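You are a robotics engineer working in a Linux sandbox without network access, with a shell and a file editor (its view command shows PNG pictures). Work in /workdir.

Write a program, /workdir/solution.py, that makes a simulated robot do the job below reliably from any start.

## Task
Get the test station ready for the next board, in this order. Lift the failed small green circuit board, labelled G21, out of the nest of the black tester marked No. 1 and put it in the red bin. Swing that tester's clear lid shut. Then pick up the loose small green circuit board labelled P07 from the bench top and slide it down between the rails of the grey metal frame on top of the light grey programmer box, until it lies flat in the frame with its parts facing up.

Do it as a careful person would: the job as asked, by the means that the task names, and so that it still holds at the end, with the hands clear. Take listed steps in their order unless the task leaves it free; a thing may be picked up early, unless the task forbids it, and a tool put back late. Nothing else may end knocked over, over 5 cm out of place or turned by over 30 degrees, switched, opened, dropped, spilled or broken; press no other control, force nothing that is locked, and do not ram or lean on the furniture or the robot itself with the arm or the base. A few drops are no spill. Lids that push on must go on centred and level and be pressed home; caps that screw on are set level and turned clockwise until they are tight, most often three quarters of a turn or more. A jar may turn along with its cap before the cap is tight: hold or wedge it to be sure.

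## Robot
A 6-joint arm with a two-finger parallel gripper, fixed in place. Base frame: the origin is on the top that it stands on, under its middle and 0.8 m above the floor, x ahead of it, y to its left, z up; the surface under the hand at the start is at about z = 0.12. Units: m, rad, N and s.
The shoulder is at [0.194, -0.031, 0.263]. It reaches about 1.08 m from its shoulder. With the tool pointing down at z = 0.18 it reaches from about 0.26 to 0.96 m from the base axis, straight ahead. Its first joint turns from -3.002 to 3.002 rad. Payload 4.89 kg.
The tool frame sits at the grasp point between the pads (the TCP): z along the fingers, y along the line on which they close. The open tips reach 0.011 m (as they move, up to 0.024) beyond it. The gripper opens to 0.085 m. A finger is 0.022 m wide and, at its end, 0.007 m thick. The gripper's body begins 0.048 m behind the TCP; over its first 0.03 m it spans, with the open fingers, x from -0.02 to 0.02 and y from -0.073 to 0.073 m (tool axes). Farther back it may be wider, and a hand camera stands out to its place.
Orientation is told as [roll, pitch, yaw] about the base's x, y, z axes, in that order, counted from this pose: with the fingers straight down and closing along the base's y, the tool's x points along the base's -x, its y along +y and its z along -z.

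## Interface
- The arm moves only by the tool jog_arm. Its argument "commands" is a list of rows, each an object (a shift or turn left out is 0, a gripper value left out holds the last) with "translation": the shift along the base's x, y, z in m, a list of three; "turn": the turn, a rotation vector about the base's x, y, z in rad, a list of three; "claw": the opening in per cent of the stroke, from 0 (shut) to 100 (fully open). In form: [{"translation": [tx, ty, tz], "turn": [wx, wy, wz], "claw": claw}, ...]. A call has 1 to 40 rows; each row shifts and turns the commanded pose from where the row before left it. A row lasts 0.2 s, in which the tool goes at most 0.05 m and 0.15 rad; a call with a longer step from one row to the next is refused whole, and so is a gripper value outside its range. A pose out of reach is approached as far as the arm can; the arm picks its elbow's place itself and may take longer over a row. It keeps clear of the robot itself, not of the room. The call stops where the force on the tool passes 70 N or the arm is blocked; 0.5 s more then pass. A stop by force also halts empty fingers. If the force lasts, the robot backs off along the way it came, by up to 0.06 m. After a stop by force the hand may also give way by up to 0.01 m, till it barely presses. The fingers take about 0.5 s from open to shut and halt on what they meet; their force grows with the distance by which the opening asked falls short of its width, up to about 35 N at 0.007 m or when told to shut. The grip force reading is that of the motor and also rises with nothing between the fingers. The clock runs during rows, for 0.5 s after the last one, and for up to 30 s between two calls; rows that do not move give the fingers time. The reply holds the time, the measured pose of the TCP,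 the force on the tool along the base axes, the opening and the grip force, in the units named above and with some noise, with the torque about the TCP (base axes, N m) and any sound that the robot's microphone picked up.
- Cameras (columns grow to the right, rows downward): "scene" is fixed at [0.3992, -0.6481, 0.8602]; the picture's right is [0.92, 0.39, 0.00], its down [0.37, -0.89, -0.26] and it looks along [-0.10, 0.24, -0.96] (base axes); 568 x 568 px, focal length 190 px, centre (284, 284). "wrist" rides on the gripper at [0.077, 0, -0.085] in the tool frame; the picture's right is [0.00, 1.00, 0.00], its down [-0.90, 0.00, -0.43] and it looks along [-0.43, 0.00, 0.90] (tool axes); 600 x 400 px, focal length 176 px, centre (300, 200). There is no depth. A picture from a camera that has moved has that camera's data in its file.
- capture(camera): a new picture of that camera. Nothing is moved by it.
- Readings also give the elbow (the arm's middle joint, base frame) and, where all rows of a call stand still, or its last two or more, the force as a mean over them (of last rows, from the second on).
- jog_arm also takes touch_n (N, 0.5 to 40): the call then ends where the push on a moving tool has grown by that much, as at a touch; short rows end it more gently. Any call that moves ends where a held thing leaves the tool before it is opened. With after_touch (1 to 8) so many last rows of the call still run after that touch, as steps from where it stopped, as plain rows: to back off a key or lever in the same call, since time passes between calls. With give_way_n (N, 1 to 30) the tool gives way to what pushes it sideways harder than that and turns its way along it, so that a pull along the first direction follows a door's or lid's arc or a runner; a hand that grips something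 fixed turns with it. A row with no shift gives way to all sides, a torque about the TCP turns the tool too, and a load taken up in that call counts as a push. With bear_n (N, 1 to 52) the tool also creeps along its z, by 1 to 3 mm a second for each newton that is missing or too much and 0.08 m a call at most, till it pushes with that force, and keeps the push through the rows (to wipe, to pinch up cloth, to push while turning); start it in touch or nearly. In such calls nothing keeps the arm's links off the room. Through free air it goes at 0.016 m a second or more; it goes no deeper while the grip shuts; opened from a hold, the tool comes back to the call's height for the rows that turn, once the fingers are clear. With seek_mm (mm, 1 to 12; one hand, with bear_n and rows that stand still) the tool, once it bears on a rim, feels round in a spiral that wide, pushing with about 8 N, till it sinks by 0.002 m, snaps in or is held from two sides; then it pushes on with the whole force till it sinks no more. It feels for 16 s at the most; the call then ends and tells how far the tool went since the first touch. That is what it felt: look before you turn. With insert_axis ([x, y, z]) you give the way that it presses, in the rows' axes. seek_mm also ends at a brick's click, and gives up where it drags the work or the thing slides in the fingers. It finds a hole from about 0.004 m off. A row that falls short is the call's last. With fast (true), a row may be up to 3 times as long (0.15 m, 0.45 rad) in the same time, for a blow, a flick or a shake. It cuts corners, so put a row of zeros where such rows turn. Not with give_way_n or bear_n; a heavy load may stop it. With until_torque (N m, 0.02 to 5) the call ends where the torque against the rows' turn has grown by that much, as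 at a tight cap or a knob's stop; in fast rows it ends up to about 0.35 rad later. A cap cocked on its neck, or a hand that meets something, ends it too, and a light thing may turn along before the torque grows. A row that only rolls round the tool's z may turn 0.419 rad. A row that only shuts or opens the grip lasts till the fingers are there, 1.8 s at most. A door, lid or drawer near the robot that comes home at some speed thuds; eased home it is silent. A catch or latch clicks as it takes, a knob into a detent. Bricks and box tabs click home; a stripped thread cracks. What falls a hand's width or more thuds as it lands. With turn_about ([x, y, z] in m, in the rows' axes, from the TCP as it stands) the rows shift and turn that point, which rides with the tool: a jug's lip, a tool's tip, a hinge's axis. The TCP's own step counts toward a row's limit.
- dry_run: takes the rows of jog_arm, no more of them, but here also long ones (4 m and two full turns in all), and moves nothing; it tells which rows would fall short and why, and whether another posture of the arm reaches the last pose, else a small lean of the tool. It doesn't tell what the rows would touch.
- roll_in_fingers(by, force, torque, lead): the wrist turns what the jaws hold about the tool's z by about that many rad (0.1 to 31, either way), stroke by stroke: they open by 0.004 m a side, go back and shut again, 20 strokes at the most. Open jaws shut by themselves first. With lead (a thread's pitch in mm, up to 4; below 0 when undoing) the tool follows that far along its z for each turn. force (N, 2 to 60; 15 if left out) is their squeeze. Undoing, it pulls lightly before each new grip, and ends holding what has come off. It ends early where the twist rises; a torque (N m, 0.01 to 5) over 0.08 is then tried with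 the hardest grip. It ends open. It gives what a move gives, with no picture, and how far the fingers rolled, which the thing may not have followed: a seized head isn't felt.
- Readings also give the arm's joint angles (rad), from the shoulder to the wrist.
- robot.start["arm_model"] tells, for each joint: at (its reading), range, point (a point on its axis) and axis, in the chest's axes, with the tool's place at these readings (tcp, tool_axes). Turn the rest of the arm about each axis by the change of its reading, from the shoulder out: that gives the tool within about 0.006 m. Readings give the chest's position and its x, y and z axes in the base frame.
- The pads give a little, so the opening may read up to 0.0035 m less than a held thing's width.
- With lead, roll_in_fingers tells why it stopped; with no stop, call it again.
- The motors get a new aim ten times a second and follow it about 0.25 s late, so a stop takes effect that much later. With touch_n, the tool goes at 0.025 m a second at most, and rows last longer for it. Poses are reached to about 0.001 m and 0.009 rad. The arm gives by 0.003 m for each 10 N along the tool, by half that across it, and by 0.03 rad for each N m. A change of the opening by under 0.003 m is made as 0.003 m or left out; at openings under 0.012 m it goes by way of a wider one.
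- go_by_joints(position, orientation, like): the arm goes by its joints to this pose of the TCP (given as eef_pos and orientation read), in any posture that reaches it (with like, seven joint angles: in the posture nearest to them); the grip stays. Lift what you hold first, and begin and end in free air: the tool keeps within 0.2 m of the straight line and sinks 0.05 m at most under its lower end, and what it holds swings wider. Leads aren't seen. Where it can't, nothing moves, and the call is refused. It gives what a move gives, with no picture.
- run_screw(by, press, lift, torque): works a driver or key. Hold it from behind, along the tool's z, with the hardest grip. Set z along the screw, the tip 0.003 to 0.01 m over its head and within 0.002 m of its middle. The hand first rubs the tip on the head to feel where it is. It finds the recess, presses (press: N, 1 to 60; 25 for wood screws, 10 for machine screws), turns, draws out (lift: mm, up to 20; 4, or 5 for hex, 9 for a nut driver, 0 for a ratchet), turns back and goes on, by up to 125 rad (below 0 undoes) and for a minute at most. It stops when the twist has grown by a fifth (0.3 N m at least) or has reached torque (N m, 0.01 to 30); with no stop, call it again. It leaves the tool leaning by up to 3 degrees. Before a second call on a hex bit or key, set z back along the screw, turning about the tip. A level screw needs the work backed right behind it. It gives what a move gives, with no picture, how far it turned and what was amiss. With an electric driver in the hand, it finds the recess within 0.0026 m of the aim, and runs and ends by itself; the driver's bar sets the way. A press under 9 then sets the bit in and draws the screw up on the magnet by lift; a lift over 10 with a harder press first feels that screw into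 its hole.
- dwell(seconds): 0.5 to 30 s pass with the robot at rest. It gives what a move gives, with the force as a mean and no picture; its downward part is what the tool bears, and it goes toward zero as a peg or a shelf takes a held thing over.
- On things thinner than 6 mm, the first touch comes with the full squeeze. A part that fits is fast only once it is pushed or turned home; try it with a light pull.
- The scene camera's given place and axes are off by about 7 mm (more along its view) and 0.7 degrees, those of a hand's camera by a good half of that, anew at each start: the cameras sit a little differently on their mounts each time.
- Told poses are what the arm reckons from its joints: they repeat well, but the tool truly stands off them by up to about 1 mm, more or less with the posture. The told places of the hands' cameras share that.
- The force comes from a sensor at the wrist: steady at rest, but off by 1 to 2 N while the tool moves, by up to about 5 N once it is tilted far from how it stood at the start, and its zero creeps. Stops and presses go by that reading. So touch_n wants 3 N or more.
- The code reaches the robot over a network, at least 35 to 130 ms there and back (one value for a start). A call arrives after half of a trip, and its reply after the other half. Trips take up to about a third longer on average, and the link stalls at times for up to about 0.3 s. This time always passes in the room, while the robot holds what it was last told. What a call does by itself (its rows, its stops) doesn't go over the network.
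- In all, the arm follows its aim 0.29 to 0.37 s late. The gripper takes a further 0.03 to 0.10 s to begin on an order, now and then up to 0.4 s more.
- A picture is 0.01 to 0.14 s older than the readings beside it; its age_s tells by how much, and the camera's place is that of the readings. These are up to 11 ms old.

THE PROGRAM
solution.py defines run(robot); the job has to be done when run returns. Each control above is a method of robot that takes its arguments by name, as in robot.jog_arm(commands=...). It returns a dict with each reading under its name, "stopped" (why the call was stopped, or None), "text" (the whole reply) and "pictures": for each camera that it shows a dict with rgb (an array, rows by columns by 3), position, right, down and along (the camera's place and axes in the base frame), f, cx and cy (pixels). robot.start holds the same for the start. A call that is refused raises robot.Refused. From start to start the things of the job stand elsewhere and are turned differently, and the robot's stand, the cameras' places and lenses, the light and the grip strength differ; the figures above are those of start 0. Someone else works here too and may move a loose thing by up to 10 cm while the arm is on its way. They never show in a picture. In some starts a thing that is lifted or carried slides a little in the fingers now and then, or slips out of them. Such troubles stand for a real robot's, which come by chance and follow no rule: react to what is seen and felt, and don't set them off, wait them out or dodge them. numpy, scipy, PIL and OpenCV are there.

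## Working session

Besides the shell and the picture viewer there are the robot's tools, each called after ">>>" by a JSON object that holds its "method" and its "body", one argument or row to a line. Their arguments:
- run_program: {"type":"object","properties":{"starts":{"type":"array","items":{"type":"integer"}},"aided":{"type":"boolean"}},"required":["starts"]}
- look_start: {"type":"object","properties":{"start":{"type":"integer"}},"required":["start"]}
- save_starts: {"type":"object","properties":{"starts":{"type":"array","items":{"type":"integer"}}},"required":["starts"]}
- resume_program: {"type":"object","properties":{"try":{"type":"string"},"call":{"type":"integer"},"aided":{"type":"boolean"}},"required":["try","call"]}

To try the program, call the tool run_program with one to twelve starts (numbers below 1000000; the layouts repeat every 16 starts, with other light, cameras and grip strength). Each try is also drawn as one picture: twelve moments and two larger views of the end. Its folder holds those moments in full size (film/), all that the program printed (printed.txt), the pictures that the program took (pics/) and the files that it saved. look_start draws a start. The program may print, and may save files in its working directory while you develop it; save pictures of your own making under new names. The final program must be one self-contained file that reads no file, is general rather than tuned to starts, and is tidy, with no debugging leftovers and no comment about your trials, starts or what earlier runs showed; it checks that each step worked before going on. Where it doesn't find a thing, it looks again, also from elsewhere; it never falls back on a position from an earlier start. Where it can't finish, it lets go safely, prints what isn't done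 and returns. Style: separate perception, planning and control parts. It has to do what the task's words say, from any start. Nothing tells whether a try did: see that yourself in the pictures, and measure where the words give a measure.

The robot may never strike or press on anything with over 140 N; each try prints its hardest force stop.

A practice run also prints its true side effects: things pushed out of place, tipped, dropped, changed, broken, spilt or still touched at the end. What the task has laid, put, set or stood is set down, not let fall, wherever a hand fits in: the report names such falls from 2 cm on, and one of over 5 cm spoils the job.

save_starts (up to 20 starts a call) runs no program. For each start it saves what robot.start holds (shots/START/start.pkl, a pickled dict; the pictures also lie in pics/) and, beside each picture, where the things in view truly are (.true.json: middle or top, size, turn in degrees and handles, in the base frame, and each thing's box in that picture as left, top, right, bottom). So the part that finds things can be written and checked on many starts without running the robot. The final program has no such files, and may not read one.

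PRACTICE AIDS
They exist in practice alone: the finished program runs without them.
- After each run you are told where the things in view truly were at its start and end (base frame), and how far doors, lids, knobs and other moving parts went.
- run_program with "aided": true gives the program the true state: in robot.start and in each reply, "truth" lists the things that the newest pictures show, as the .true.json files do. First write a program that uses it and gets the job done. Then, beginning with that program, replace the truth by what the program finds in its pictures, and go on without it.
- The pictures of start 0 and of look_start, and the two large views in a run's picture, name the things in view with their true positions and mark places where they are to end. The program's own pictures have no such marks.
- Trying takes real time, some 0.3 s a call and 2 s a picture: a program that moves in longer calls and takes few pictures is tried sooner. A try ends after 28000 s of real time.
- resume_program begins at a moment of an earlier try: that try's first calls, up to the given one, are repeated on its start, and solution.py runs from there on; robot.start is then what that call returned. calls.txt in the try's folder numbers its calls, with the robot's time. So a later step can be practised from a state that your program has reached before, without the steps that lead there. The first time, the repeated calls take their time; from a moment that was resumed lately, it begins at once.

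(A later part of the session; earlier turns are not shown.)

>>> {"method": "run_program", "body": {
  "starts": [60,61,62,63,64,65,66,67,68,69,70,71]
}}

```text
start 60: the program ran to its end; ended at 151 s after 108 calls; force stops 0; side effects: none; picture: runs/029_start60/film.png
truly, at the start (base frame, m): circuit board middle [0.064, -0.728, 0.147], turned 180.0 degrees; reject bin middle [0.47, -0.031, 0.063], turned -179.0 degrees; far tester lid middle [0.25, -0.727, 0.202], turned to 128.0 degrees (shut 0.0, open 128.0); circuit board middle [0.32, -0.231, 0.005], turned 180.0 degrees; programmer nest top [0.201, -0.462, 0.204], turned -90.0 degrees; far tester power switch middle [-0.074, -0.763, 0.136], turned to 90.0 degrees (shut 0.0, open 90.0); tray clamp pad middle [0.182, -0.901, 0.439], slid to -0.0 (shut 0.0, open 0.02); far tester start button middle [-0.138, -0.772, 0.131], slid to -0.0 (shut 0.0, open 0.004); far tester reset button middle [-0.138, -0.818, 0.131], slid to -0.0 (shut 0.0, open 0.004); far tester probe nest middle [0.075, -0.716, 0.129], slid to -0.0 (shut 0.0, open 0.004); circuit board middle [0.113, -1.048, 0.442], turned 180.0 degrees; circuit board middle [0.187, -1.048, 0.442], turned -179.0 degrees; circuit board middle [0.039, -1.152, 0.442], turned 180.0 degrees; air shut-off lever middle [0.012, -0.993, 0.084], turned to 0.0 degrees (shut 0.0, open 90.0); turner head middle [-0.325, -0.566, 0.154], turned to 0.0 degrees (shut 0.0, open 180.0); circuit board middle [0.113, -1.152, 0.442], turned 180.0 degrees
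truly, at the end (base frame, m): circuit board middle [0.479, -0.031, 0.009], turned 92.0 degrees; reject bin middle [0.47, -0.031, 0.063], turned -179.0 degrees; far tester lid middle [0.083, -0.727, 0.169], turned to -0.0 degrees (shut 0.0, open 128.0); circuit board middle [0.201, -0.462, 0.209], turned -90.0 degrees; programmer nest top [0.201, -0.462, 0.204], turned -90.0 degrees; far tester probe nest middle [0.075, -0.716, 0.129], slid to -0.0 (shut 0.0, open 0.004); thing middle [0.38, -0.323, 0.028], turned 180.0 degrees; tray clamp pad middle [0.182, -0.901, 0.439], slid to -0.0 (shut 0.0, open 0.02); thing middle [0.435, -0.323, 0.028], turned 180.0 degrees
truly, parts that move: far tester lid turns from 0 (shut) to 128 (open) degrees: 128 at the start, -0 to 128 on the way, -0 at the end; far tester power switch turns from 0 (shut) to 90 (open) degrees: 90 at the start, 90 to 90 on the way, 90 at the end; tray clamp pad slides from 0 (shut) to 20 (open) mm: -0 at the start, -0 to -0 on the way, -0 at the end; far tester start button slides from 0 (shut) to 4 (open) mm: -0 at the start, -0 to -0 on the way, -0 at the end; far tester reset button slides from 0 (shut) to 4 (open) mm: -0 at the start, -0 to -0 on the way, -0 at the end; far tester probe nest slides from 0 (shut) to 4 (open) mm: -0 at the start, -0 to -0 on the way, -0 at the end; air shut-off lever turns from 0 (shut) to 90 (open) degrees: 0 at the start, 0 to 0 on the way, 0 at the end; turner head turns from 0 (shut) to 180 (open) degrees: 0 at the start, 0 to 0 on the way, 0 at the end
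P07: board P07 is not where it was seen
The job is done.

start 61: the program ran to its end; ended at 143 s after 95 calls; force stops 0; side effects: none; picture: runs/029_start61/film.png
truly, at the start (base frame, m): circuit board middle [0.164, -0.728, 0.147], turned 180.0 degrees; reject bin middle [0.35, 0.052, 0.063], turned -91.0 degrees; far tester lid middle [0.35, -0.727, 0.202], turned to 128.0 degrees (shut 0.0, open 128.0); circuit board middle [0.429, -0.176, 0.005], turned -105.0 degrees; programmer nest top [0.301, -0.462, 0.204], turned -90.0 degrees; far tester probe nest middle [0.175, -0.716, 0.129], slid to -0.0 (shut 0.0, open 0.004)
truly, at the end (base frame, m): circuit board middle [0.351, 0.049, 0.009], turned -15.0 degrees; reject bin middle [0.35, 0.052, 0.063], turned -91.0 degrees; far tester lid middle [0.184, -0.727, 0.169], turned to -0.0 degrees (shut 0.0, open 128.0); circuit board middle [0.301, -0.461, 0.209], turned -90.0 degrees; programmer nest top [0.301, -0.462, 0.204], turned -90.0 degrees; far tester probe nest middle [0.175, -0.716, 0.129], slid to -0.0 (shut 0.0, open 0.004); thing middle [0.425, -0.322, 0.028], turned 180.0 degrees; thing middle [0.48, -0.322, 0.028], turned 180.0 degrees; tray clamp pad middle [0.282, -0.901, 0.439], slid to -0.0 (shut 0.0, open 0.02)
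truly, parts that move: far tester lid turns from 0 (shut) to 128 (open) degrees: 128 at the start, -0 to 128 on the way, -0 at the end; far tester probe nest slides from 0 (shut) to 4 (open) mm: -0 at the start, -0 to -0 on the way, -0 at the end; tray clamp pad slides from 0 (shut) to 20 (open) mm: -0 at the start, -0 to -0 on the way, -0 at the end; far tester power switch turns from 0 (shut) to 90 (open) degrees: 90 at the start, 90 to 90 on the way, 90 at the end; programmer power switch turns from 0 (shut) to 90 (open) degrees: 90 at the start, 90 to 90 on the way, 90 at the end; near tester lid turns from 0 (shut) to 128 (open) degrees: 128 at the start, 128 to 128 on the way, 128 at the end; near tester power switch turns from 0 (shut) to 90 (open) degrees: 90 at the start, 90 to 90 on the way, 90 at the end; near tester probe nest slides from 0 (shut) to 4 (open) mm: -0 at the start, -0 to -0 on the way, -0 at the end
The job is done.

start 62: the program ran to its end; ended at 287 s after 313 calls; force stops 0; side effects: board g was dropped, not set down; circuit board was let fall 5 cm into its place; picture: runs/029_start62/film.png
truly, at the start (base frame, m): circuit board middle [0.114, -0.728, 0.147], turned 180.0 degrees; reject bin middle [0.477, 0.068, 0.063], turned 118.0 degrees; far tester lid middle [0.3, -0.727, 0.202], turned to 128.0 degrees (shut 0.0, open 128.0); circuit board middle [0.37, -0.206, 0.005], turned 180.0 degrees; programmer nest top [0.251, -0.462, 0.204], turned -90.0 degrees
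truly, at the end (base frame, m): circuit board middle [0.476, 0.049, 0.009], turned 25.0 degrees; reject bin middle [0.477, 0.068, 0.063], turned 118.0 degrees; far tester lid middle [0.134, -0.727, 0.169], turned to -0.0 degrees (shut 0.0, open 128.0); circuit board middle [0.252, -0.461, 0.209], turned -89.0 degrees; programmer nest top [0.251, -0.462, 0.204], turned -90.0 degrees; far tester probe nest middle [0.125, -0.716, 0.129], slid to -0.0 (shut 0.0, open 0.004); tray clamp pad middle [0.232, -0.901, 0.439], slid to -0.0 (shut 0.0, open 0.02)
truly, parts that move: far tester lid turns from 0 (shut) to 128 (open) degrees: 128 at the start, -0 to 128 on the way, -0 at the end; tray clamp pad slides from 0 (shut) to 20 (open) mm: -0 at the start, -0 to -0 on the way, -0 at the end; far tester probe nest slides from 0 (shut) to 4 (open) mm: -0 at the start, -0 to 1.5 on the way, -0 at the end; programmer power switch turns from 0 (shut) to 90 (open) degrees: 90 at the start, 90 to 90 on the way, 90 at the end; turner jaw switch turns from 0 (shut) to 90 (open) degrees: 0 at the start, 0 to 0 on the way, 0 at the end; far tester power switch turns from 0 (shut) to 90 (open) degrees: 90 at the start, 90 to 90 on the way, 90 at the end; near tester lid turns from 0 (shut) to 128 (open) degrees: 128 at the start, 128 to 128 on the way, 128 at the end; near tester probe nest slides from 0 (shut) to 4 (open) mm: -0 at the start, -0 to -0 on the way, -0 at the end
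G21: the board slipped out of the fingers
G21: the board slipped out of the fingers
G21: the board slipped out of the fingers
G21: board G21 is not where it was seen
G21: the board slipped out of the fingers
P07: the board slipped out of the fingers
P07: the board slipped out of the fingers
The job is done.

start 63: the program ran to its end; ended at 138 s after 95 calls; force stops 0; side effects: none; picture: runs/029_start63/film.png
truly, at the start (base frame, m): circuit board middle [0.164, -0.728, 0.147], turned 180.0 degrees; reject bin middle [0.57, 0.092, 0.063], turned 24.0 degrees; far tester lid middle [0.35, -0.727, 0.202], turned to 128.0 degrees (shut 0.0, open 128.0); circuit board middle [0.42, -0.23, 0.005], turned 180.0 degrees; programmer nest top [0.301, -0.462, 0.204], turned -90.0 degrees; far tester probe nest middle [0.175, -0.716, 0.129], slid to -0.0 (shut 0.0, open 0.004); tray clamp pad middle [0.282, -0.901, 0.439], slid to -0.0 (shut 0.0, open 0.02); far tester power switch middle [0.026, -0.763, 0.136], turned to 90.0 degrees (shut 0.0, open 90.0); far tester start button middle [-0.038, -0.772, 0.131], slid to -0.0 (shut 0.0, open 0.004)
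truly, at the end (base frame, m): circuit board middle [0.564, 0.088, 0.009], turned -66.0 degrees; reject bin middle [0.57, 0.092, 0.063], turned 24.0 degrees; far tester lid middle [0.184, -0.727, 0.169], turned to -0.0 degrees (shut 0.0, open 128.0); circuit board middle [0.301, -0.461, 0.209], turned -89.0 degrees; programmer nest top [0.301, -0.462, 0.204], turned -90.0 degrees; far tester probe nest middle [0.175, -0.716, 0.129], slid to -0.0 (shut 0.0, open 0.004); thing middle [0.48, -0.322, 0.028], turned 180.0 degrees; tray clamp pad middle [0.282, -0.901, 0.439], slid to -0.0 (shut 0.0, open 0.02)
truly, parts that move: far tester lid turns from 0 (shut) to 128 (open) degrees: 128 at the start, -0 to 128 on the way, -0 at the end; far tester probe nest slides from 0 (shut) to 4 (open) mm: -0 at the start, -0 to -0 on the way, -0 at the end; tray clamp pad slides from 0 (shut) to 20 (open) mm: -0 at the start, -0 to -0 on the way, -0 at the end; far tester power switch turns from 0 (shut) to 90 (open) degrees: 90 at the start, 90 to 90 on the way, 90 at the end; far tester start button slides from 0 (shut) to 4 (open) mm: -0 at the start, -0 to -0 on the way, -0 at the end; programmer power switch turns from 0 (shut) to 90 (open) degrees: 90 at the start, 90 to 90 on the way, 90 at the end; near tester lid turns from 0 (shut) to 128 (open) degrees: 128 at the start, 128 to 128 on the way, 128 at the end; near tester probe nest slides from 0 (shut) to 4 (open) mm: -0 at the start, -0 to -0 on the way, -0 at the end
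The job is done.

start 64: the program ran to its end; ended at 149 s after 96 calls; force stops 0; side effects: none; picture: runs/029_start64/film.png
truly, at the start (base frame, m): circuit board middle [0.164, -0.728, 0.147], turned 180.0 degrees; reject bin middle [0.461, 0.007, 0.063], turned 64.0 degrees; far tester lid middle [0.35, -0.727, 0.202], turned to 128.0 degrees (shut 0.0, open 128.0); circuit board middle [0.436, -0.177, 0.005], turned -26.0 degrees; programmer nest top [0.301, -0.462, 0.204], turned -90.0 degrees; far tester probe nest middle [0.175, -0.716, 0.129], slid to -0.0 (shut 0.0, open 0.004)
truly, at the end (base frame, m): circuit board middle [0.461, -0.001, 0.009], turned -24.0 degrees; reject bin middle [0.461, 0.007, 0.063], turned 64.0 degrees; far tester lid middle [0.184, -0.727, 0.169], turned to -0.0 degrees (shut 0.0, open 128.0); circuit board middle [0.301, -0.463, 0.209], turned -90.0 degrees; programmer nest top [0.301, -0.462, 0.204], turned -90.0 degrees; far tester probe nest middle [0.175, -0.716, 0.129], slid to -0.0 (shut 0.0, open 0.004); thing middle [0.48, -0.322, 0.028], turned 180.0 degrees; tray clamp pad middle [0.282, -0.901, 0.439], slid to -0.0 (shut 0.0, open 0.02)
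truly, parts that move: far tester lid turns from 0 (shut) to 128 (open) degrees: 128 at the start, -0 to 128 on the way, -0 at the end; far tester probe nest slides from 0 (shut) to 4 (open) mm: -0 at the start, -0 to -0 on the way, -0 at the end; tray clamp pad slides from 0 (shut) to 20 (open) mm: -0 at the start, -0 to -0 on the way, -0 at the end; far tester power switch turns from 0 (shut) to 90 (open) degrees: 90 at the start, 90 to 90 on the way, 90 at the end; programmer power switch turns from 0 (shut) to 90 (open) degrees: 90 at the start, 90 to 90 on the way, 90 at the end; near tester lid turns from 0 (shut) to 128 (open) degrees: 128 at the start, 128 to 128 on the way, 128 at the end; near tester probe nest slides from 0 (shut) to 4 (open) mm: -0 at the start, -0 to -0 on the way, -0 at the end; far tester start button slides from 0 (shut) to 4 (open) mm: -0 at the start, -0 to -0 on the way, -0 at the end
The job is done.

start 65: the program ran to its end; ended at 148 s after 100 calls; force stops 0; side effects: none; picture: runs/029_start65/film.png
truly, at the start (base frame, m): circuit board middle [0.064, -0.778, 0.147], turned 180.0 degrees; reject bin middle [0.455, -0.003, 0.063], turned -38.0 degrees; far tester lid middle [0.25, -0.777, 0.202], turned to 128.0 degrees (shut 0.0, open 128.0); circuit board middle [0.305, -0.236, 0.005], turned -87.0 degrees; programmer nest top [0.201, -0.512, 0.204], turned -90.0 degrees; turner head middle [-0.325, -0.616, 0.154], turned to 0.0 degrees (shut 0.0, open 180.0); far tester start button middle [-0.138, -0.822, 0.131], slid to -0.0 (shut 0.0, open 0.004); turner jaw middle [-0.342, -0.567, 0.155], slid to -0.0 (shut 0.0, open 0.009); far tester reset button middle [-0.138, -0.868, 0.131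], slid to -0.0 (shut 0.0, open 0.004); far tester power switch middle [-0.074, -0.813, 0.136], turned to 90.0 degrees (shut 0.0, open 90.0); far tester probe nest middle [0.075, -0.766, 0.129], slid to -0.0 (shut 0.0, open 0.004)
truly, at the end (base frame, m): circuit board middle [0.449, -0.001, 0.009], turned -126.0 degrees; reject bin middle [0.455, -0.003, 0.063], turned -38.0 degrees; far tester lid middle [0.083, -0.777, 0.169], turned to -0.0 degrees (shut 0.0, open 128.0); circuit board middle [0.201, -0.512, 0.209], turned -90.0 degrees; programmer nest top [0.201, -0.512, 0.204], turned -90.0 degrees; far tester probe nest middle [0.075, -0.766, 0.129], slid to -0.0 (shut 0.0, open 0.004); thing middle [0.38, -0.373, 0.028], turned 180.0 degrees; tray clamp pad middle [0.182, -0.951, 0.439], slid to -0.0 (shut 0.0, open 0.02)
truly, parts that move: far tester lid turns from 0 (shut) to 128 (open) degrees: 128 at the start, -0 to 128 on the way, -0 at the end; turner head turns from 0 (shut) to 180 (open) degrees: 0 at the start, 0 to 0 on the way, 0 at the end; far tester start button slides from 0 (shut) to 4 (open) mm: -0 at the start, -0 to -0 on the way, -0 at the end; turner jaw slides from 0 (shut) to 9 (open) mm: -0 at the start, -0 to -0 on the way, -0 at the end; far tester reset button slides from 0 (shut) to 4 (open) mm: -0 at the start, -0 to -0 on the way, -0 at the end; far tester power switch turns from 0 (shut) to 90 (open) degrees: 90 at the start, 90 to 90 on the way, 90 at the end; far tester probe nest slides from 0 (shut) to 4 (open) mm: -0 at the start, -0 to -0 on the way, -0 at the end; tray clamp pad slides from 0 (shut) to 20 (open) mm: -0 at the start, -0 to -0 on the way, -0 at the end
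The job is done.

start 66: the program ran to its end; ended at 140 s after 96 calls; force stops 0; side effects: none; picture: runs/029_start66/film.png
truly, at the start (base frame, m): circuit board middle [0.164, -0.728, 0.147], turned 180.0 degrees; reject bin middle [0.309, 0.074, 0.063], turned 14.0 degrees; far tester lid middle [0.35, -0.727, 0.202], turned to 128.0 degrees (shut 0.0, open 128.0); circuit board middle [0.42, -0.197, 0.005], turned -87.0 degrees; programmer nest top [0.301, -0.462, 0.204], turned -90.0 degrees; turner head middle [-0.224, -0.566, 0.154], turned to 0.0 degrees (shut 0.0, open 180.0); turner jaw middle [-0.241, -0.517, 0.155], slid to -0.0 (shut 0.0, open 0.009)
truly, at the end (base frame, m): circuit board middle [0.298, 0.095, 0.009], turned -75.0 degrees; reject bin middle [0.309, 0.074, 0.063], turned 14.0 degrees; far tester lid middle [0.184, -0.727, 0.169], turned to -0.0 degrees (shut 0.0, open 128.0); circuit board middle [0.301, -0.461, 0.209], turned -90.0 degrees; programmer nest top [0.301, -0.462, 0.204], turned -90.0 degrees; far tester probe nest middle [0.175, -0.716, 0.129], slid to -0.0 (shut 0.0, open 0.004); thing middle [0.48, -0.322, 0.028], turned 180.0 degrees; tray clamp pad middle [0.282, -0.901, 0.439], slid to -0.0 (shut 0.0, open 0.02)
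truly, parts that move: far tester lid turns from 0 (shut) to 128 (open) degrees: 128 at the start, -0 to 128 on the way, -0 at the end; turner head turns from 0 (shut) to 180 (open) degrees: 0 at the start, 0 to 0 on the way, 0 at the end; turner jaw slides from 0 (shut) to 9 (open) mm: -0 at the start, -0 to -0 on the way, -0 at the end; far tester probe nest slides from 0 (shut) to 4 (open) mm: -0 at the start, -0 to -0 on the way, -0 at the end; tray clamp pad slides from 0 (shut) to 20 (open) mm: -0 at the start, -0 to -0 on the way, -0 at the end; far tester power switch turns from 0 (shut) to 90 (open) degrees: 90 at the start, 90 to 90 on the way, 90 at the end; programmer power switch turns from 0 (shut) to 90 (open) degrees: 90 at the start, 90 to 90 on the way, 90 at the end; near tester power switch turns from 0 (shut) to 90 (open) degrees: 90 at the start, 90 to 90 on the way, 90 at the end
The job is done.

start 67: the program ran to its end; ended at 187 s after 137 calls; force stops 0; side effects: none; picture: runs/029_start67/film.png
truly, at the start (base frame, m): circuit board middle [0.164, -0.778, 0.147], turned 180.0 degrees; reject bin middle [0.362, 0.022, 0.063], turned 132.0 degrees; far tester lid middle [0.35, -0.777, 0.202], turned to 128.0 degrees (shut 0.0, open 128.0); circuit board middle [0.405, -0.171, 0.005], turned 120.0 degrees; programmer nest top [0.301, -0.512, 0.204], turned -90.0 degrees
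truly, at the end (base frame, m): circuit board middle [0.36, 0.027, 0.009], turned -137.0 degrees; reject bin middle [0.362, 0.022, 0.063], turned 132.0 degrees; far tester lid middle [0.184, -0.777, 0.169], turned to -0.0 degrees (shut 0.0, open 128.0); circuit board middle [0.302, -0.511, 0.209], turned -90.0 degrees; programmer nest top [0.301, -0.512, 0.204], turned -90.0 degrees; far tester probe nest middle [0.175, -0.766, 0.129], slid to -0.0 (shut 0.0, open 0.004); thing middle [0.48, -0.372, 0.028], turned 180.0 degrees; tray clamp pad middle [0.282, -0.951, 0.439], slid to -0.0 (shut 0.0, open 0.02); thing middle [0.535, -0.372, 0.028], turned 180.0 degrees
truly, parts that move: far tester lid turns from 0 (shut) to 128 (open) degrees: 128 at the start, -0 to 128 on the way, -0 at the end; programmer power switch turns from 0 (shut) to 90 (open) degrees: 90 at the start, 90 to 90 on the way, 90 at the end; programmer write button slides from 0 (shut) to 4 (open) mm: -0 at the start, -0 to -0 on the way, -0 at the end; far tester probe nest slides from 0 (shut) to 4 (open) mm: -0 at the start, -0 to -0 on the way, -0 at the end; turner jaw switch turns from 0 (shut) to 90 (open) degrees: 0 at the start, 0 to 0 on the way, 0 at the end; far tester power switch turns from 0 (shut) to 90 (open) degrees: 90 at the start, 90 to 90 on the way, 90 at the end; tray clamp pad slides from 0 (shut) to 20 (open) mm: -0 at the start, -0 to -0 on the way, -0 at the end; near tester lid turns from 0 (shut) to 128 (open) degrees: 128 at the start, 128 to 128 on the way, 128 at the end
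P07: the board slipped out of the fingers
P07: the board slipped out of the fingers
The job is done.

start 68: the program ran to its end; ended at 141 s after 96 calls; force stops 0; side effects: none; picture: runs/029_start68/film.png
truly, at the start (base frame, m): circuit board middle [0.114, -0.728, 0.147], turned 180.0 degrees; reject bin middle [0.308, 0.097, 0.063], turned 86.0 degrees; far tester lid middle [0.3, -0.727, 0.202], turned to 128.0 degrees (shut 0.0, open 128.0); circuit board middle [0.37, -0.241, 0.005], turned 180.0 degrees; programmer nest top [0.251, -0.462, 0.204], turned -90.0 degrees; thing middle [0.485, -0.322, 0.028], turned 180.0 degrees
truly, at the end (base frame, m): reject bin middle [0.308, 0.097, 0.063], turned 86.0 degrees; far tester lid middle [0.134, -0.727, 0.169], turned to -0.0 degrees (shut 0.0, open 128.0); circuit board middle [0.25, -0.461, 0.209], turned -89.0 degrees; programmer nest top [0.251, -0.462, 0.204], turned -90.0 degrees; far tester probe nest middle [0.125, -0.716, 0.129], slid to -0.0 (shut 0.0, open 0.004); thing middle [0.43, -0.322, 0.028], turned 180.0 degrees; tray clamp pad middle [0.232, -0.901, 0.439], slid to -0.0 (shut 0.0, open 0.02)
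truly, parts that move: far tester lid turns from 0 (shut) to 128 (open) degrees: 128 at the start, -0 to 128 on the way, -0 at the end; tray clamp pad slides from 0 (shut) to 20 (open) mm: -0 at the start, -0 to -0 on the way, -0 at the end; far tester probe nest slides from 0 (shut) to 4 (open) mm: -0 at the start, -0 to -0 on the way, -0 at the end; far tester power switch turns from 0 (shut) to 90 (open) degrees: 90 at the start, 90 to 90 on the way, 90 at the end; near tester lid turns from 0 (shut) to 128 (open) degrees: 128 at the start, 128 to 128 on the way, 128 at the end; programmer power switch turns from 0 (shut) to 90 (open) degrees: 90 at the start, 90 to 90 on the way, 90 at the end; near tester probe nest slides from 0 (shut) to 4 (open) mm: -0 at the start, -0 to -0 on the way, -0 at the end; near tester power switch turns from 0 (shut) to 90 (open) degrees: 90 at the start, 90 to 90 on the way, 90 at the end
The job is done.

start 69: the program ran to its end; ended at 147 s after 97 calls; force stops 0; side effects: none; picture: runs/029_start69/film.png
truly, at the start (base frame, m): circuit board middle [0.114, -0.728, 0.147], turned 180.0 degrees; reject bin middle [0.505, 0.144, 0.063], turned -11.0 degrees; far tester lid middle [0.3, -0.727, 0.202], turned to 128.0 degrees (shut 0.0, open 128.0); circuit board middle [0.378, -0.146, 0.005], turned 153.0 degrees; programmer nest top [0.251, -0.462, 0.204], turned -90.0 degrees; far tester probe nest middle [0.125, -0.716, 0.129], slid to -0.0 (shut 0.0, open 0.004); far tester power switch middle [-0.024, -0.763, 0.136], turned to 90.0 degrees (shut 0.0, open 90.0); tray clamp pad middle [0.232, -0.901, 0.439], slid to -0.0 (shut 0.0, open 0.02); far tester start button middle [-0.088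, -0.772, 0.131], slid to -0.0 (shut 0.0, open 0.004); far tester reset button middle [-0.088, -0.818, 0.131], slid to -0.0 (shut 0.0, open 0.004)
truly, at the end (base frame, m): circuit board middle [0.498, 0.144, 0.009], turned -100.0 degrees; reject bin middle [0.505, 0.144, 0.063], turned -11.0 degrees; far tester lid middle [0.134, -0.727, 0.169], turned to -0.0 degrees (shut 0.0, open 128.0); circuit board middle [0.251, -0.462, 0.209], turned -89.0 degrees; programmer nest top [0.251, -0.462, 0.204], turned -90.0 degrees; far tester probe nest middle [0.125, -0.716, 0.129], slid to -0.0 (shut 0.0, open 0.004); thing middle [0.43, -0.322, 0.028], turned 180.0 degrees; tray clamp pad middle [0.232, -0.901, 0.439], slid to -0.0 (shut 0.0, open 0.02)
truly, parts that move: far tester lid turns from 0 (shut) to 128 (open) degrees: 128 at the start, -0 to 128 on the way, -0 at the end; far tester probe nest slides from 0 (shut) to 4 (open) mm: -0 at the start, -0 to -0 on the way, -0 at the end; far tester power switch turns from 0 (shut) to 90 (open) degrees: 90 at the start, 90 to 90 on the way, 90 at the end; tray clamp pad slides from 0 (shut) to 20 (open) mm: -0 at the start, -0 to -0 on the way, -0 at the end; far tester start button slides from 0 (shut) to 4 (open) mm: -0 at the start, -0 to -0 on the way, -0 at the end; far tester reset button slides from 0 (shut) to 4 (open) mm: -0 at the start, -0 to -0 on the way, -0 at the end; near tester lid turns from 0 (shut) to 128 (open) degrees: 128 at the start, 128 to 128 on the way, 128 at the end; programmer power switch turns from 0 (shut) to 90 (open) degrees: 90 at the start, 90 to 90 on the way, 90 at the end
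The job is done.

start 70: the program ran to its end; ended at 133 s after 95 calls; force stops 0; side effects: none; picture: runs/029_start70/film.png
truly, at the start (base frame, m): circuit board middle [0.114, -0.778, 0.147], turned 180.0 degrees; reject bin middle [0.484, -0.047, 0.063], turned 51.0 degrees; far tester lid middle [0.3, -0.777, 0.202], turned to 128.0 degrees (shut 0.0, open 128.0); circuit board middle [0.387, -0.236, 0.005], turned -96.0 degrees; programmer nest top [0.251, -0.512, 0.204], turned -90.0 degrees
truly, at the end (base frame, m): circuit board middle [0.482, -0.054, 0.009], turned -38.0 degrees; reject bin middle [0.484, -0.047, 0.063], turned 51.0 degrees; far tester lid middle [0.134, -0.777, 0.169], turned to -0.0 degrees (shut 0.0, open 128.0); circuit board middle [0.251, -0.512, 0.209], turned -89.0 degrees; programmer nest top [0.251, -0.512, 0.204], turned -90.0 degrees; far tester probe nest middle [0.125, -0.766, 0.129], slid to -0.0 (shut 0.0, open 0.004); thing middle [0.43, -0.372, 0.028], turned 180.0 degrees; tray clamp pad middle [0.232, -0.951, 0.439], slid to -0.0 (shut 0.0, open 0.02)
truly, parts that move: far tester lid turns from 0 (shut) to 128 (open) degrees: 128 at the start, -0 to 128 on the way, -0 at the end; far tester probe nest slides from 0 (shut) to 4 (open) mm: -0 at the start, -0 to -0 on the way, -0 at the end; turner jaw switch turns from 0 (shut) to 90 (open) degrees: 0 at the start, 0 to 0 on the way, 0 at the end; far tester power switch turns from 0 (shut) to 90 (open) degrees: 90 at the start, 90 to 90 on the way, 90 at the end; tray clamp pad slides from 0 (shut) to 20 (open) mm: -0 at the start, -0 to -0 on the way, -0 at the end; near tester lid turns from 0 (shut) to 128 (open)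 degrees: 128 at the start, 128 to 128 on the way, 128 at the end; far tester start button slides from 0 (shut) to 4 (open) mm: -0 at the start, -0 to -0 on the way, -0 at the end; far tester reset button slides from 0 (shut) to 4 (open) mm: -0 at the start, -0 to -0 on the way, -0 at the end
The job is done.

start 71: the program ran to its end; ended at 140 s after 98 calls; force stops 0; side effects: none; picture: runs/029_start71/film.png
truly, at the start (base frame, m): circuit board middle [0.114, -0.728, 0.147], turned 180.0 degrees; reject bin middle [0.455, 0.033, 0.063], turned -118.0 degrees; far tester lid middle [0.3, -0.727, 0.202], turned to 128.0 degrees (shut 0.0, open 128.0); circuit board middle [0.388, -0.19, 0.005], turned -157.0 degrees; programmer nest top [0.251, -0.462, 0.204], turned -90.0 degrees
truly, at the end (base frame, m): reject bin middle [0.455, 0.033, 0.063], turned -118.0 degrees; far tester lid middle [0.134, -0.727, 0.169], turned to -0.0 degrees (shut 0.0, open 128.0); circuit board middle [0.251, -0.462, 0.209], turned -90.0 degrees; programmer nest top [0.251, -0.462, 0.204], turned -90.0 degrees; far tester probe nest middle [0.125, -0.716, 0.129], slid to -0.0 (shut 0.0, open 0.004); thing middle [0.43, -0.322, 0.028], turned 180.0 degrees; tray clamp pad middle [0.232, -0.901, 0.439], slid to -0.0 (shut 0.0, open 0.02)
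truly, parts that move: far tester lid turns from 0 (shut) to 128 (open) degrees: 128 at the start, -0 to 128 on the way, -0 at the end; tray clamp pad slides from 0 (shut) to 20 (open) mm: -0 at the start, -0 to -0 on the way, -0 at the end; far tester probe nest slides from 0 (shut) to 4 (open) mm: -0 at the start, -0 to -0 on the way, -0 at the end; far tester power switch turns from 0 (shut) to 90 (open) degrees: 90 at the start, 90 to 90 on the way, 90 at the end; near tester lid turns from 0 (shut) to 128 (open) degrees: 128 at the start, 128 to 128 on the way, 128 at the end; programmer power switch turns from 0 (shut) to 90 (open) degrees: 90 at the start, 90 to 90 on the way, 90 at the end; near tester probe nest slides from 0 (shut) to 4 (open) mm: -0 at the start, -0 to -0 on the way, -0 at the end; far tester start button slides from 0 (shut) to 4 (open) mm: -0 at the start, -0 to -0 on the way, -0 at the end
The job is done.
```

```bash
cd /workdir; awk '/find_tester/{p=1} p' runs/029_start62/log.txt | grep -v "dry\|-> None$\|^read_label\| pic " | cut -c1-150 | sed -n 1,135p
```

```text
sight_board(F<0.1143 -0.7283 0.1420 yaw 179.8 tilt 0.0>) -> F<0.1143 -0.7282 0.1420 yaw 179.5 tilt 0.0>
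find_board(G21) -> F<0.1143 -0.7282 0.1420 yaw 179.5 tilt 0.0>
  #28 t=39.8 n=1 [0.1128, -0.7485, 0.3294] [0, 0, -90] F[-0.5, 0.2, 0.9] op 0.0673 
  #29 t=41.2 n=3 [0.1149, -0.7081, 0.3299] [0, -12, -90] F[-0.9, -0.3, 0.9] op 0.0673 
  #30 t=43.1 n=6 [0.114, -0.7072, 0.2237] [0, -12, -91] F[-1.3, -0.1, 0.7] op 0.0673 
sight_board(F<0.1143 -0.7282 0.1420 yaw 179.5 tilt 0.0>) -> F<0.1142 -0.7275 0.1420 yaw 179.5 tilt 0.0>
  #32 t=44.5 n=2 [0.1143, -0.7082, 0.1837] [0, -12, -91] F[-0.6, 0.5, 0.3] op 0.0673 
sight_board(F<0.1142 -0.7275 0.1420 yaw 179.5 tilt 0.0>) -> F<0.1145 -0.7275 0.1420 yaw 179.6 tilt 0.0>
  #34 t=45.8 n=1 [0.115, -0.7078, 0.184] [0, -12, -91] F[-0.5, 0.2, 0.2] op 0.0673 
  #35 t=48.3 n=9 [0.1152, -0.7076, 0.1582] [0, -12, -90] F[-0.8, 0.2, 0.5] op 0.0673 
feel(<0.1146 -0.7074 0.1581 yaw -90.4 tilt 168.0>) -> 0.0006
  #36 t=49.1 n=1 [0.1152, -0.7074, 0.1606] [0, -12, -90] F[-0.7, -0.5, -0.1] op 0.0673 
  #37 t=50.8 n=1 [0.1152, -0.7074, 0.161] [0, -12, -90] F[-0.9, -0.4, 0.3] op 0.0561 
  #38 t=52.5 n=5 [0.1145, -0.7076, 0.1864] [0, -12, -90] F[-1.1, 0.3, -0.3] op 0.0561 
sight_held_board(<0.1138 -0.7277 0.1674 yaw 179.6 tilt 0.0>) -> <0.1144 -0.7274 0.1677 yaw 179.2 tilt 0.9>
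pick(G21) -> True
  #41 t=54.5 n=5 [0.1251, -0.6175, 0.1798] [0, -12, -90] F[-0.7, -0.3, 0.6] op 0.0493 stopped in row 5: the held thing left the tool; the commanded po
put_in_bin RAISED the board slipped out of the fingers
PRINT G21: the board slipped out of the fingers
  #42 t=55.4 n=1 [0.125, -0.6175, 0.1841] [0, -12, -90] F[-0.5, 0.0, 0.7] op 0.0493 
  #43 t=56.5 n=1 [0.125, -0.6175, 0.1841] [0, -12, -90] F[-0.7, 0.2, 0.8] op 0.0611 
  #44 t=57.7 n=3 [0.1251, -0.6176, 0.2339] [0, -12, -90] F[-1.3, -0.2, -0.1] op 0.0611 
sight_board(F<0.1250 -0.6374 0.1358 yaw 178.9 tilt 8.3>) -> F<0.1269 -0.6376 0.1359 yaw 174.5 tilt 8.6>
find_board(G21) -> F<0.1269 -0.6376 0.1359 yaw 174.5 tilt 8.6>
  #71 t=61.4 n=1 [0.1251, -0.6176, 0.2338] [0, -12, -90] F[-1.3, -0.3, -0.4] op 0.0673 
  #72 t=62.7 n=3 [0.1269, -0.6346, 0.2168] [0, -15, -96] F[-1.1, -0.2, 0.6] op 0.0673 
  #73 t=63.6 n=1 [0.1268, -0.6347, 0.2161] [1, -14, -96] F[-1.2, -0.2, 1.3] op 0.0673 
sight_board(F<0.1269 -0.6376 0.1359 yaw 174.5 tilt 8.6>) -> F<0.1268 -0.6378 0.1359 yaw 174.5 tilt 8.6>
  #75 t=65.0 n=2 [0.1276, -0.6344, 0.1772] [0, -15, -96] F[-1.5, -0.4, 0.7] op 0.0673 
sight_board(F<0.1268 -0.6378 0.1359 yaw 174.5 tilt 8.6>) -> F<0.1272 -0.6372 0.1359 yaw 174.8 tilt 7.9>
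  #77 t=66.4 n=1 [0.126, -0.6337, 0.1769] [3, -13, -96] F[-0.7, 0.3, 0.3] op 0.0673 
  #78 t=68.8 n=9 [0.1265, -0.6348, 0.1509] [3, -13, -96] F[-0.8, -0.6, 2.7] op 0.0673 
feel(<0.1264 -0.6344 0.1509 yaw -94.8 tilt 166.4>) -> 0.0005
  #79 t=69.7 n=1 [0.1263, -0.6345, 0.1525] [3, -13, -95] F[-0.6, 0.0, 0.1] op 0.0673 
  #80 t=71.4 n=1 [0.126, -0.6343, 0.1538] [3, -13, -95] F[-0.8, 0.3, 1.7] op 0.0561 
  #81 t=73.3 n=5 [0.1263, -0.6346, 0.1777] [3, -13, -95] F[-1.0, 0.1, 0.0] op 0.0493 stopped in row 5: the held thing left the tool; the commanded pos
pick RAISED the board slipped out of the fingers
PRINT G21: the board slipped out of the fingers
  #82 t=74.2 n=1 [0.1264, -0.6343, 0.1816] [3, -13, -95] F[-1.1, -0.2, 0.2] op 0.0496 
  #83 t=75.3 n=1 [0.1264, -0.6344, 0.1815] [3, -13, -95] F[-1.2, -0.1, 0.0] op 0.0617 
  #84 t=76.5 n=3 [0.1263, -0.6342, 0.2321] [3, -13, -95] F[-0.7, -0.1, -0.6] op 0.0617 
sight_board(F<0.1275 -0.6375 0.1358 yaw 174.5 tilt 8.3>) -> F<0.1283 -0.6355 0.1355 yaw 172.3 tilt 8.3>
find_board(G21) -> F<0.1283 -0.6355 0.1355 yaw 172.3 tilt 8.3>
  #115 t=80.7 n=1 [0.1263, -0.6343, 0.2319] [3, -13, -95] F[-0.6, 0.0, -0.8] op 0.0676 
  #116 t=81.9 n=3 [0.1327, -0.5969, 0.2114] [1, -14, -98] F[-0.8, 0.2, 1.0] op 0.0676 
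  #117 t=82.8 n=1 [0.1329, -0.5969, 0.2107] [1, -14, -98] F[-1.0, 0.1, 0.9] op 0.0676 
sight_board(F<0.1283 -0.6355 0.1355 yaw 172.3 tilt 8.3>) -> F<0.1283 -0.6352 0.1355 yaw 172.1 tilt 8.4>
  #119 t=84.2 n=2 [0.1336, -0.5971, 0.1711] [1, -14, -98] F[-0.3, 0.3, 1.0] op 0.0676 
sight_board(F<0.1283 -0.6352 0.1355 yaw 172.1 tilt 8.4>) -> F<0.1282 -0.6355 0.1355 yaw 172.2 tilt 8.3>
  #121 t=85.5 n=1 [0.133, -0.5977, 0.1716] [2, -14, -98] F[-0.5, 0.3, 1.1] op 0.0676 
  #122 t=88.0 n=9 [0.133, -0.5966, 0.1458] [2, -14, -98] F[0.4, -0.1, 2.0] op 0.0676 
feel(<0.1329 -0.5971 0.1455 yaw -97.6 tilt 165.8>) -> 0.0006
  #123 t=88.8 n=1 [0.1327, -0.5965, 0.148] [1, -14, -98] F[-0.9, 0.1, 0.4] op 0.0676 
  #124 t=90.5 n=1 [0.1327, -0.5965, 0.149] [1, -14, -98] F[-1.1, 0.0, 2.3] op 0.0561 
  #125 t=92.2 n=5 [0.1326, -0.596, 0.1729] [1, -14, -98] F[-0.9, 0.1, -0.5] op 0.0561 
sight_held_board(<0.1281 -0.6350 0.1594 yaw 172.2 tilt 8.3>) -> <0.1280 -0.6346 0.1594 yaw 172.2 tilt 8.9>
pick(G21) -> True
  #128 t=93.8 n=3 [0.1248, -0.6188, 0.1701] [1, -14, -98] F[-1.3, 0.4, 0.3] op 0.0561 
  #130 t=95.5 n=11 [0.1533, -0.5545, 0.2606] [2, -14, -98] F[-0.7, -0.3, 0.3] op 0.0493 stopped in row 6: the held thing left the tool; the commanded 
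put_in_bin RAISED the board slipped out of the fingers
PRINT G21: the board slipped out of the fingers
  #131 t=96.4 n=1 [0.1531, -0.5543, 0.2647] [2, -14, -98] F[-1.1, -0.1, 0.1] op 0.0493 
  #132 t=97.5 n=1 [0.1531, -0.5543, 0.2647] [2, -14, -98] F[-1.2, -0.2, -0.1] op 0.0611 
  #133 t=98.8 n=3 [0.1532, -0.555, 0.3156] [2, -14, -98] F[-1.0, 0.0, 0.1] op 0.0611 
sight_board(F<0.1139 -0.6640 0.1320 yaw 162.0 tilt 0.0>) -> F<0.1164 -0.6640 0.1358 yaw 167.5 tilt 5.4>
find_board(G21) -> F<0.1164 -0.6640 0.1358 yaw 167.5 tilt 5.4>
  #164 t=103.6 n=1 [0.1532, -0.5549, 0.3152] [2, -14, -98] F[-1.0, -0.3, 0.2] op 0.0673 
  #165 t=105.7 n=7 [0.1194, -0.6479, 0.2147] [1, 1, -102] F[0.0, 0.5, 1.0] op 0.0673 
  #166 t=106.6 n=1 [0.119, -0.6493, 0.216] [1, 1, -102] F[-0.2, 0.1, -0.2] op 0.0673 
pick RAISED board G21 is not where it was seen
PRINT G21: board G21 is not where it was seen
  #168 t=108.2 n=3 [0.1193, -0.6484, 0.2655] [1, 1, -102] F[-0.4, -0.1, -0.4] op 0.0673 
sight_board(F<0.1164 -0.6640 0.1358 yaw 167.5 tilt 5.4>) -> F<0.1169 -0.6624 0.1358 yaw 167.2 tilt 5.7>
find_board(G21) -> F<0.1169 -0.6624 0.1358 yaw 167.2 tilt 5.7>
  #175 t=109.8 n=1 [0.1193, -0.6485, 0.2655] [1, 1, -102] F[-0.4, 0.0, -0.4] op 0.0673 
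  #176 t=111.7 n=6 [0.1203, -0.6468, 0.2169] [0, -18, -103] F[-0.8, -0.2, 0.0] op 0.0673 
  #177 t=112.6 n=1 [0.1205, -0.6469, 0.2157] [0, -18, -103] F[-0.8, -0.3, 0.9] op 0.0673 
sight_board(F<0.1169 -0.6624 0.1358 yaw 167.2 tilt 5.7>) -> F<0.1187 -0.6612 0.1375 yaw 168.5 tilt 10.7>
  #180 t=113.9 n=1 [0.1205, -0.6469, 0.2158] [0, -18, -103] F[-0.8, -0.3, 0.9] op 0.0673 
  #181 t=115.2 n=3 [0.1236, -0.6414, 0.2145] [-1, -12, -102] F[-0.6, 0.0, 0.3] op 0.0673 
  #182 t=116.1 n=1 [0.1232, -0.6415, 0.2143] [0, -12, -101] F[-0.9, -0.1, 0.4] op 0.0673 
sight_board(F<0.1187 -0.6612 0.1375 yaw 168.5 tilt 10.7>) -> F<0.1186 -0.6608 0.1376 yaw 168.5 tilt 10.8>
  #184 t=117.5 n=2 [0.1228, -0.6414, 0.1739] [0, -12, -102] F[-0.8, 0.1, 0.9] op 0.0673 
sight_board(F<0.1186 -0.6608 0.1376 yaw 168.5 tilt 10.8>) -> F<0.1182 -0.6609 0.1374 yaw 168.3 tilt 10.4>
  #186 t=118.8 n=1 [0.123, -0.6413, 0.1738] [-1, -12, -102] F[-1.1, 0.3, 0.7] op 0.0673 
  #187 t=121.3 n=9 [0.1231, -0.6412, 0.1497] [0, -12, -102] F[-1.8, 0.6, 2.9] op 0.0673 
feel(<0.1229 -0.6414 0.1484 yaw -101.7 tilt 168.3>) -> 0.0013
  #188 t=122.2 n=1 [0.1232, -0.6412, 0.1516] [0, -12, -102] F[-1.4, -0.5, 0.5] op 0.0673 
  #189 t=123.2 n=1 [0.1234, -0.6414, 0.1525] [0, -12, -102] F[-0.8, -0.4, 2.2] op 0.0561 
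  #190 t=124.9 n=5 [0.1225, -0.6414, 0.1771] [0, -12, -102] F[-0.7, -1.0, -0.1] op 0.0561 
sight_held_board(<0.1173 -0.6609 0.1619 yaw 168.3 tilt 10.4>) -> <0.1187 -0.6620 0.1604 yaw 167.7 tilt 11.1>
pick(G21) -> True
  #193 t=126.7 n=3 [0.1248, -0.6189, 0.1801] [0, -12, -102] F[-0.7, 0.1, 0.2] op 0.0561 
  #195 t=129.4 n=10 [0.1913, -0.386, 0.2597] [0, -12, -102] F[-0.9, -0.5, 0.5] op 0.0555 
  #199 t=137.1 n=33 [0.4946, 0.0563, 0.1985] [-8, 8, 118] F[-0.1, 0.7, 0.2] op 0.0555 
sight_held_board(<0.4901 0.0698 0.1758 yaw 25.8 tilt 20.0>) -> <0.4901 0.0697 0.1759 yaw 25.8 tilt 20.1>
find_bin(190, <0.4784 0.0689 0.0000 yaw 118.0 tilt 0.0>) -> <0.4784 0.0689 0.0000 yaw 118.0 tilt 0.0>
  #201 t=139.4 n=26 [0.4942, 0.0561, 0.1638] [-8, 8, 118] F[-0.3, 0.5, -0.5] op 0.0487 stopped in row 6: the held thing left the tool; the commanded p
feel RAISED the board slipped out of the fingers
put_in_bin RAISED the board slipped out of the fingers
PRINT G21: the board slipped out of the fingers
  #202 t=140.3 n=1 [0.4945, 0.0563, 0.1683] [-8, 8, 118] F[0.0, 0.5, -0.5] op 0.0487 
  #203 t=141.4 n=1 [0.4945, 0.0563, 0.1682] [-8, 8, 118] F[-0.2, 0.8, -0.6] op 0.0608 
  #204 t=142.7 n=3 [0.4947, 0.0562, 0.2179] [-8, 8, 118] F[0.1, 0.7, -1.3] op 0.0608 
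sight_board(F<0.4897 0.0696 0.0040 yaw 25.8 tilt 0.0>) -> F<0.4762 0.0493 0.0040 yaw 24.5 tilt 0.0>
find_board(G21) -> F<0.4762 0.0493 0.0040 yaw 24.5 tilt 0.0>
  #206 t=144.2 n=1 [0.4946, 0.0562, 0.2177] [-8, 8, 118] F[-0.1, 0.7, -1.0] op 0.0239 
  #210 t=151.8 n=33 [0.4142, -0.6975, 0.3049] [-32, -17, -80] F[-1.6, -1.3, 1.8] op 0.0239 
  #211 t=155.7 n=14 [0.3764, -0.7258, 0.2391] [-32, -17, -80] F[-1.9, -1.7, 0.8] op 0.0239 
feel(<0.3770 -0.7251 0.2398 yaw -90.2 tilt 144.5>, 0.0060) -> 0.0011
  #212 t=156.7 n=1 [0.3761, -0.7257, 0.2399] [-32, -17, -80] F[-3.6, -1.5, 2.9] op 0.0081 
take_handle(2.2340) -> True
  #213 t=163.6 n=31 [0.071, -0.7254, 0.2251] [0, -20, -90] F[-2.1, -0.3, -4.1] op 0.0077 
  #214 t=164.5 n=1 [0.0708, -0.7254, 0.2247] [0, -20, -90] F[-2.1, 1.3, -1.6] op 0.0077 
  #215 t=165.4 n=1 [0.0706, -0.7257, 0.2238] [0, -20, -90] F[1.0, 3.6, 1.3] op 0.0077 
  #216 t=166.2 n=1 [0.0699, -0.7253, 0.2229] [0, -20, -90] F[3.0, 5.0, 4.4] op 0.0077 
  #217 t=167.1 n=1 [0.0697, -0.7253, 0.2224] [0, -20, -90] F[4.4, 2.1, 6.1] op 0.0077 
  #218 t=168.0 n=1 [0.0686, -0.7254, 0.2196] [0, -20, -90] F[2.0, 1.3, 4.5] op 0.0077 heard: click
  #219 t=168.9 n=1 [0.0685, -0.7254, 0.2195] [0, -20, -90] F[3.5, 4.3, 2.7] op 0.0077 
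swing_and_latch(2.2340) -> True
  #220 t=170.4 n=1 [0.0687, -0.7254, 0.2194] [0, -20, -90] F[-0.9, -0.5, 0.6] op 0.0264 
  #221 t=172.0 n=4 [0.0673, -0.6986, 0.2927] [0, -20, -90] F[-1.0, 0.1, 0.3] op 0.0264 
  #223 t=176.4 n=18 [0.4396, -0.22, 0.3203] [0, 0, 0] F[-0.3, -0.2, 0.2] op 0.0264 
sight_board(F<0.3694 -0.2060 0.0000 yaw 180.0 tilt 0.0>) -> F<0.3705 -0.2065 -0.0000 yaw 179.6 tilt 0.0>
find_board(P07) -> F<0.3705 -0.2065 -0.0000 yaw 179.6 tilt 0.0>
seated(F<0.3705 -0.2065 -0.0000 yaw 179.6 tilt 0.0>) -> False
  #226 t=178.6 n=1 [0.4396, -0.2203, 0.3203] [0, 0, 0] F[-0.3, -0.4, 0.3] op 0.0673 
  #227 t=181.8 n=13 [0.3707, -0.1907, 0.3207] [0, 0, -90] F[0.9, -0.3, -0.3] op 0.0673 
find_bin(218, <0.4784 0.0689 0.0000 yaw 118.0 tilt 0.0>) -> <0.4784 0.0689 0.0000 yaw 118.0 tilt 0.0>
  #229 t=185.3 n=13 [0.3708, -0.1902, 0.0796] [0, 0, -91] F[-0.3, 0.3, 0.4] op 0.0673 
sight_board(F<0.3705 -0.2065 -0.0000 yaw 179.6 tilt 0.0>) -> F<0.3697 -0.2058 0.0000 yaw 179.7 tilt 0.0>
  #231 t=186.8 n=2 [0.3694, -0.1897, 0.0403] [0, 0, -90] F[-0.3, -0.5, -0.1] op 0.0673 
sight_board(F<0.3697 -0.2058 0.0000 yaw 179.7 tilt 0.0>) -> F<0.3697 -0.2055 0.0000 yaw 179.6 tilt 0.0>
  #233 t=188.1 n=1 [0.3697, -0.1898, 0.0393] [0, 0, -91] F[-0.5, -0.3, 0.1] op 0.0673 
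  #234 t=190.7 n=9 [0.3697, -0.1896, 0.0172] [0, 0, -90] F[0.0, -1.0, 1.2] op 0.0673 stopped in row 9: the force on the tool changed by as much as was
```

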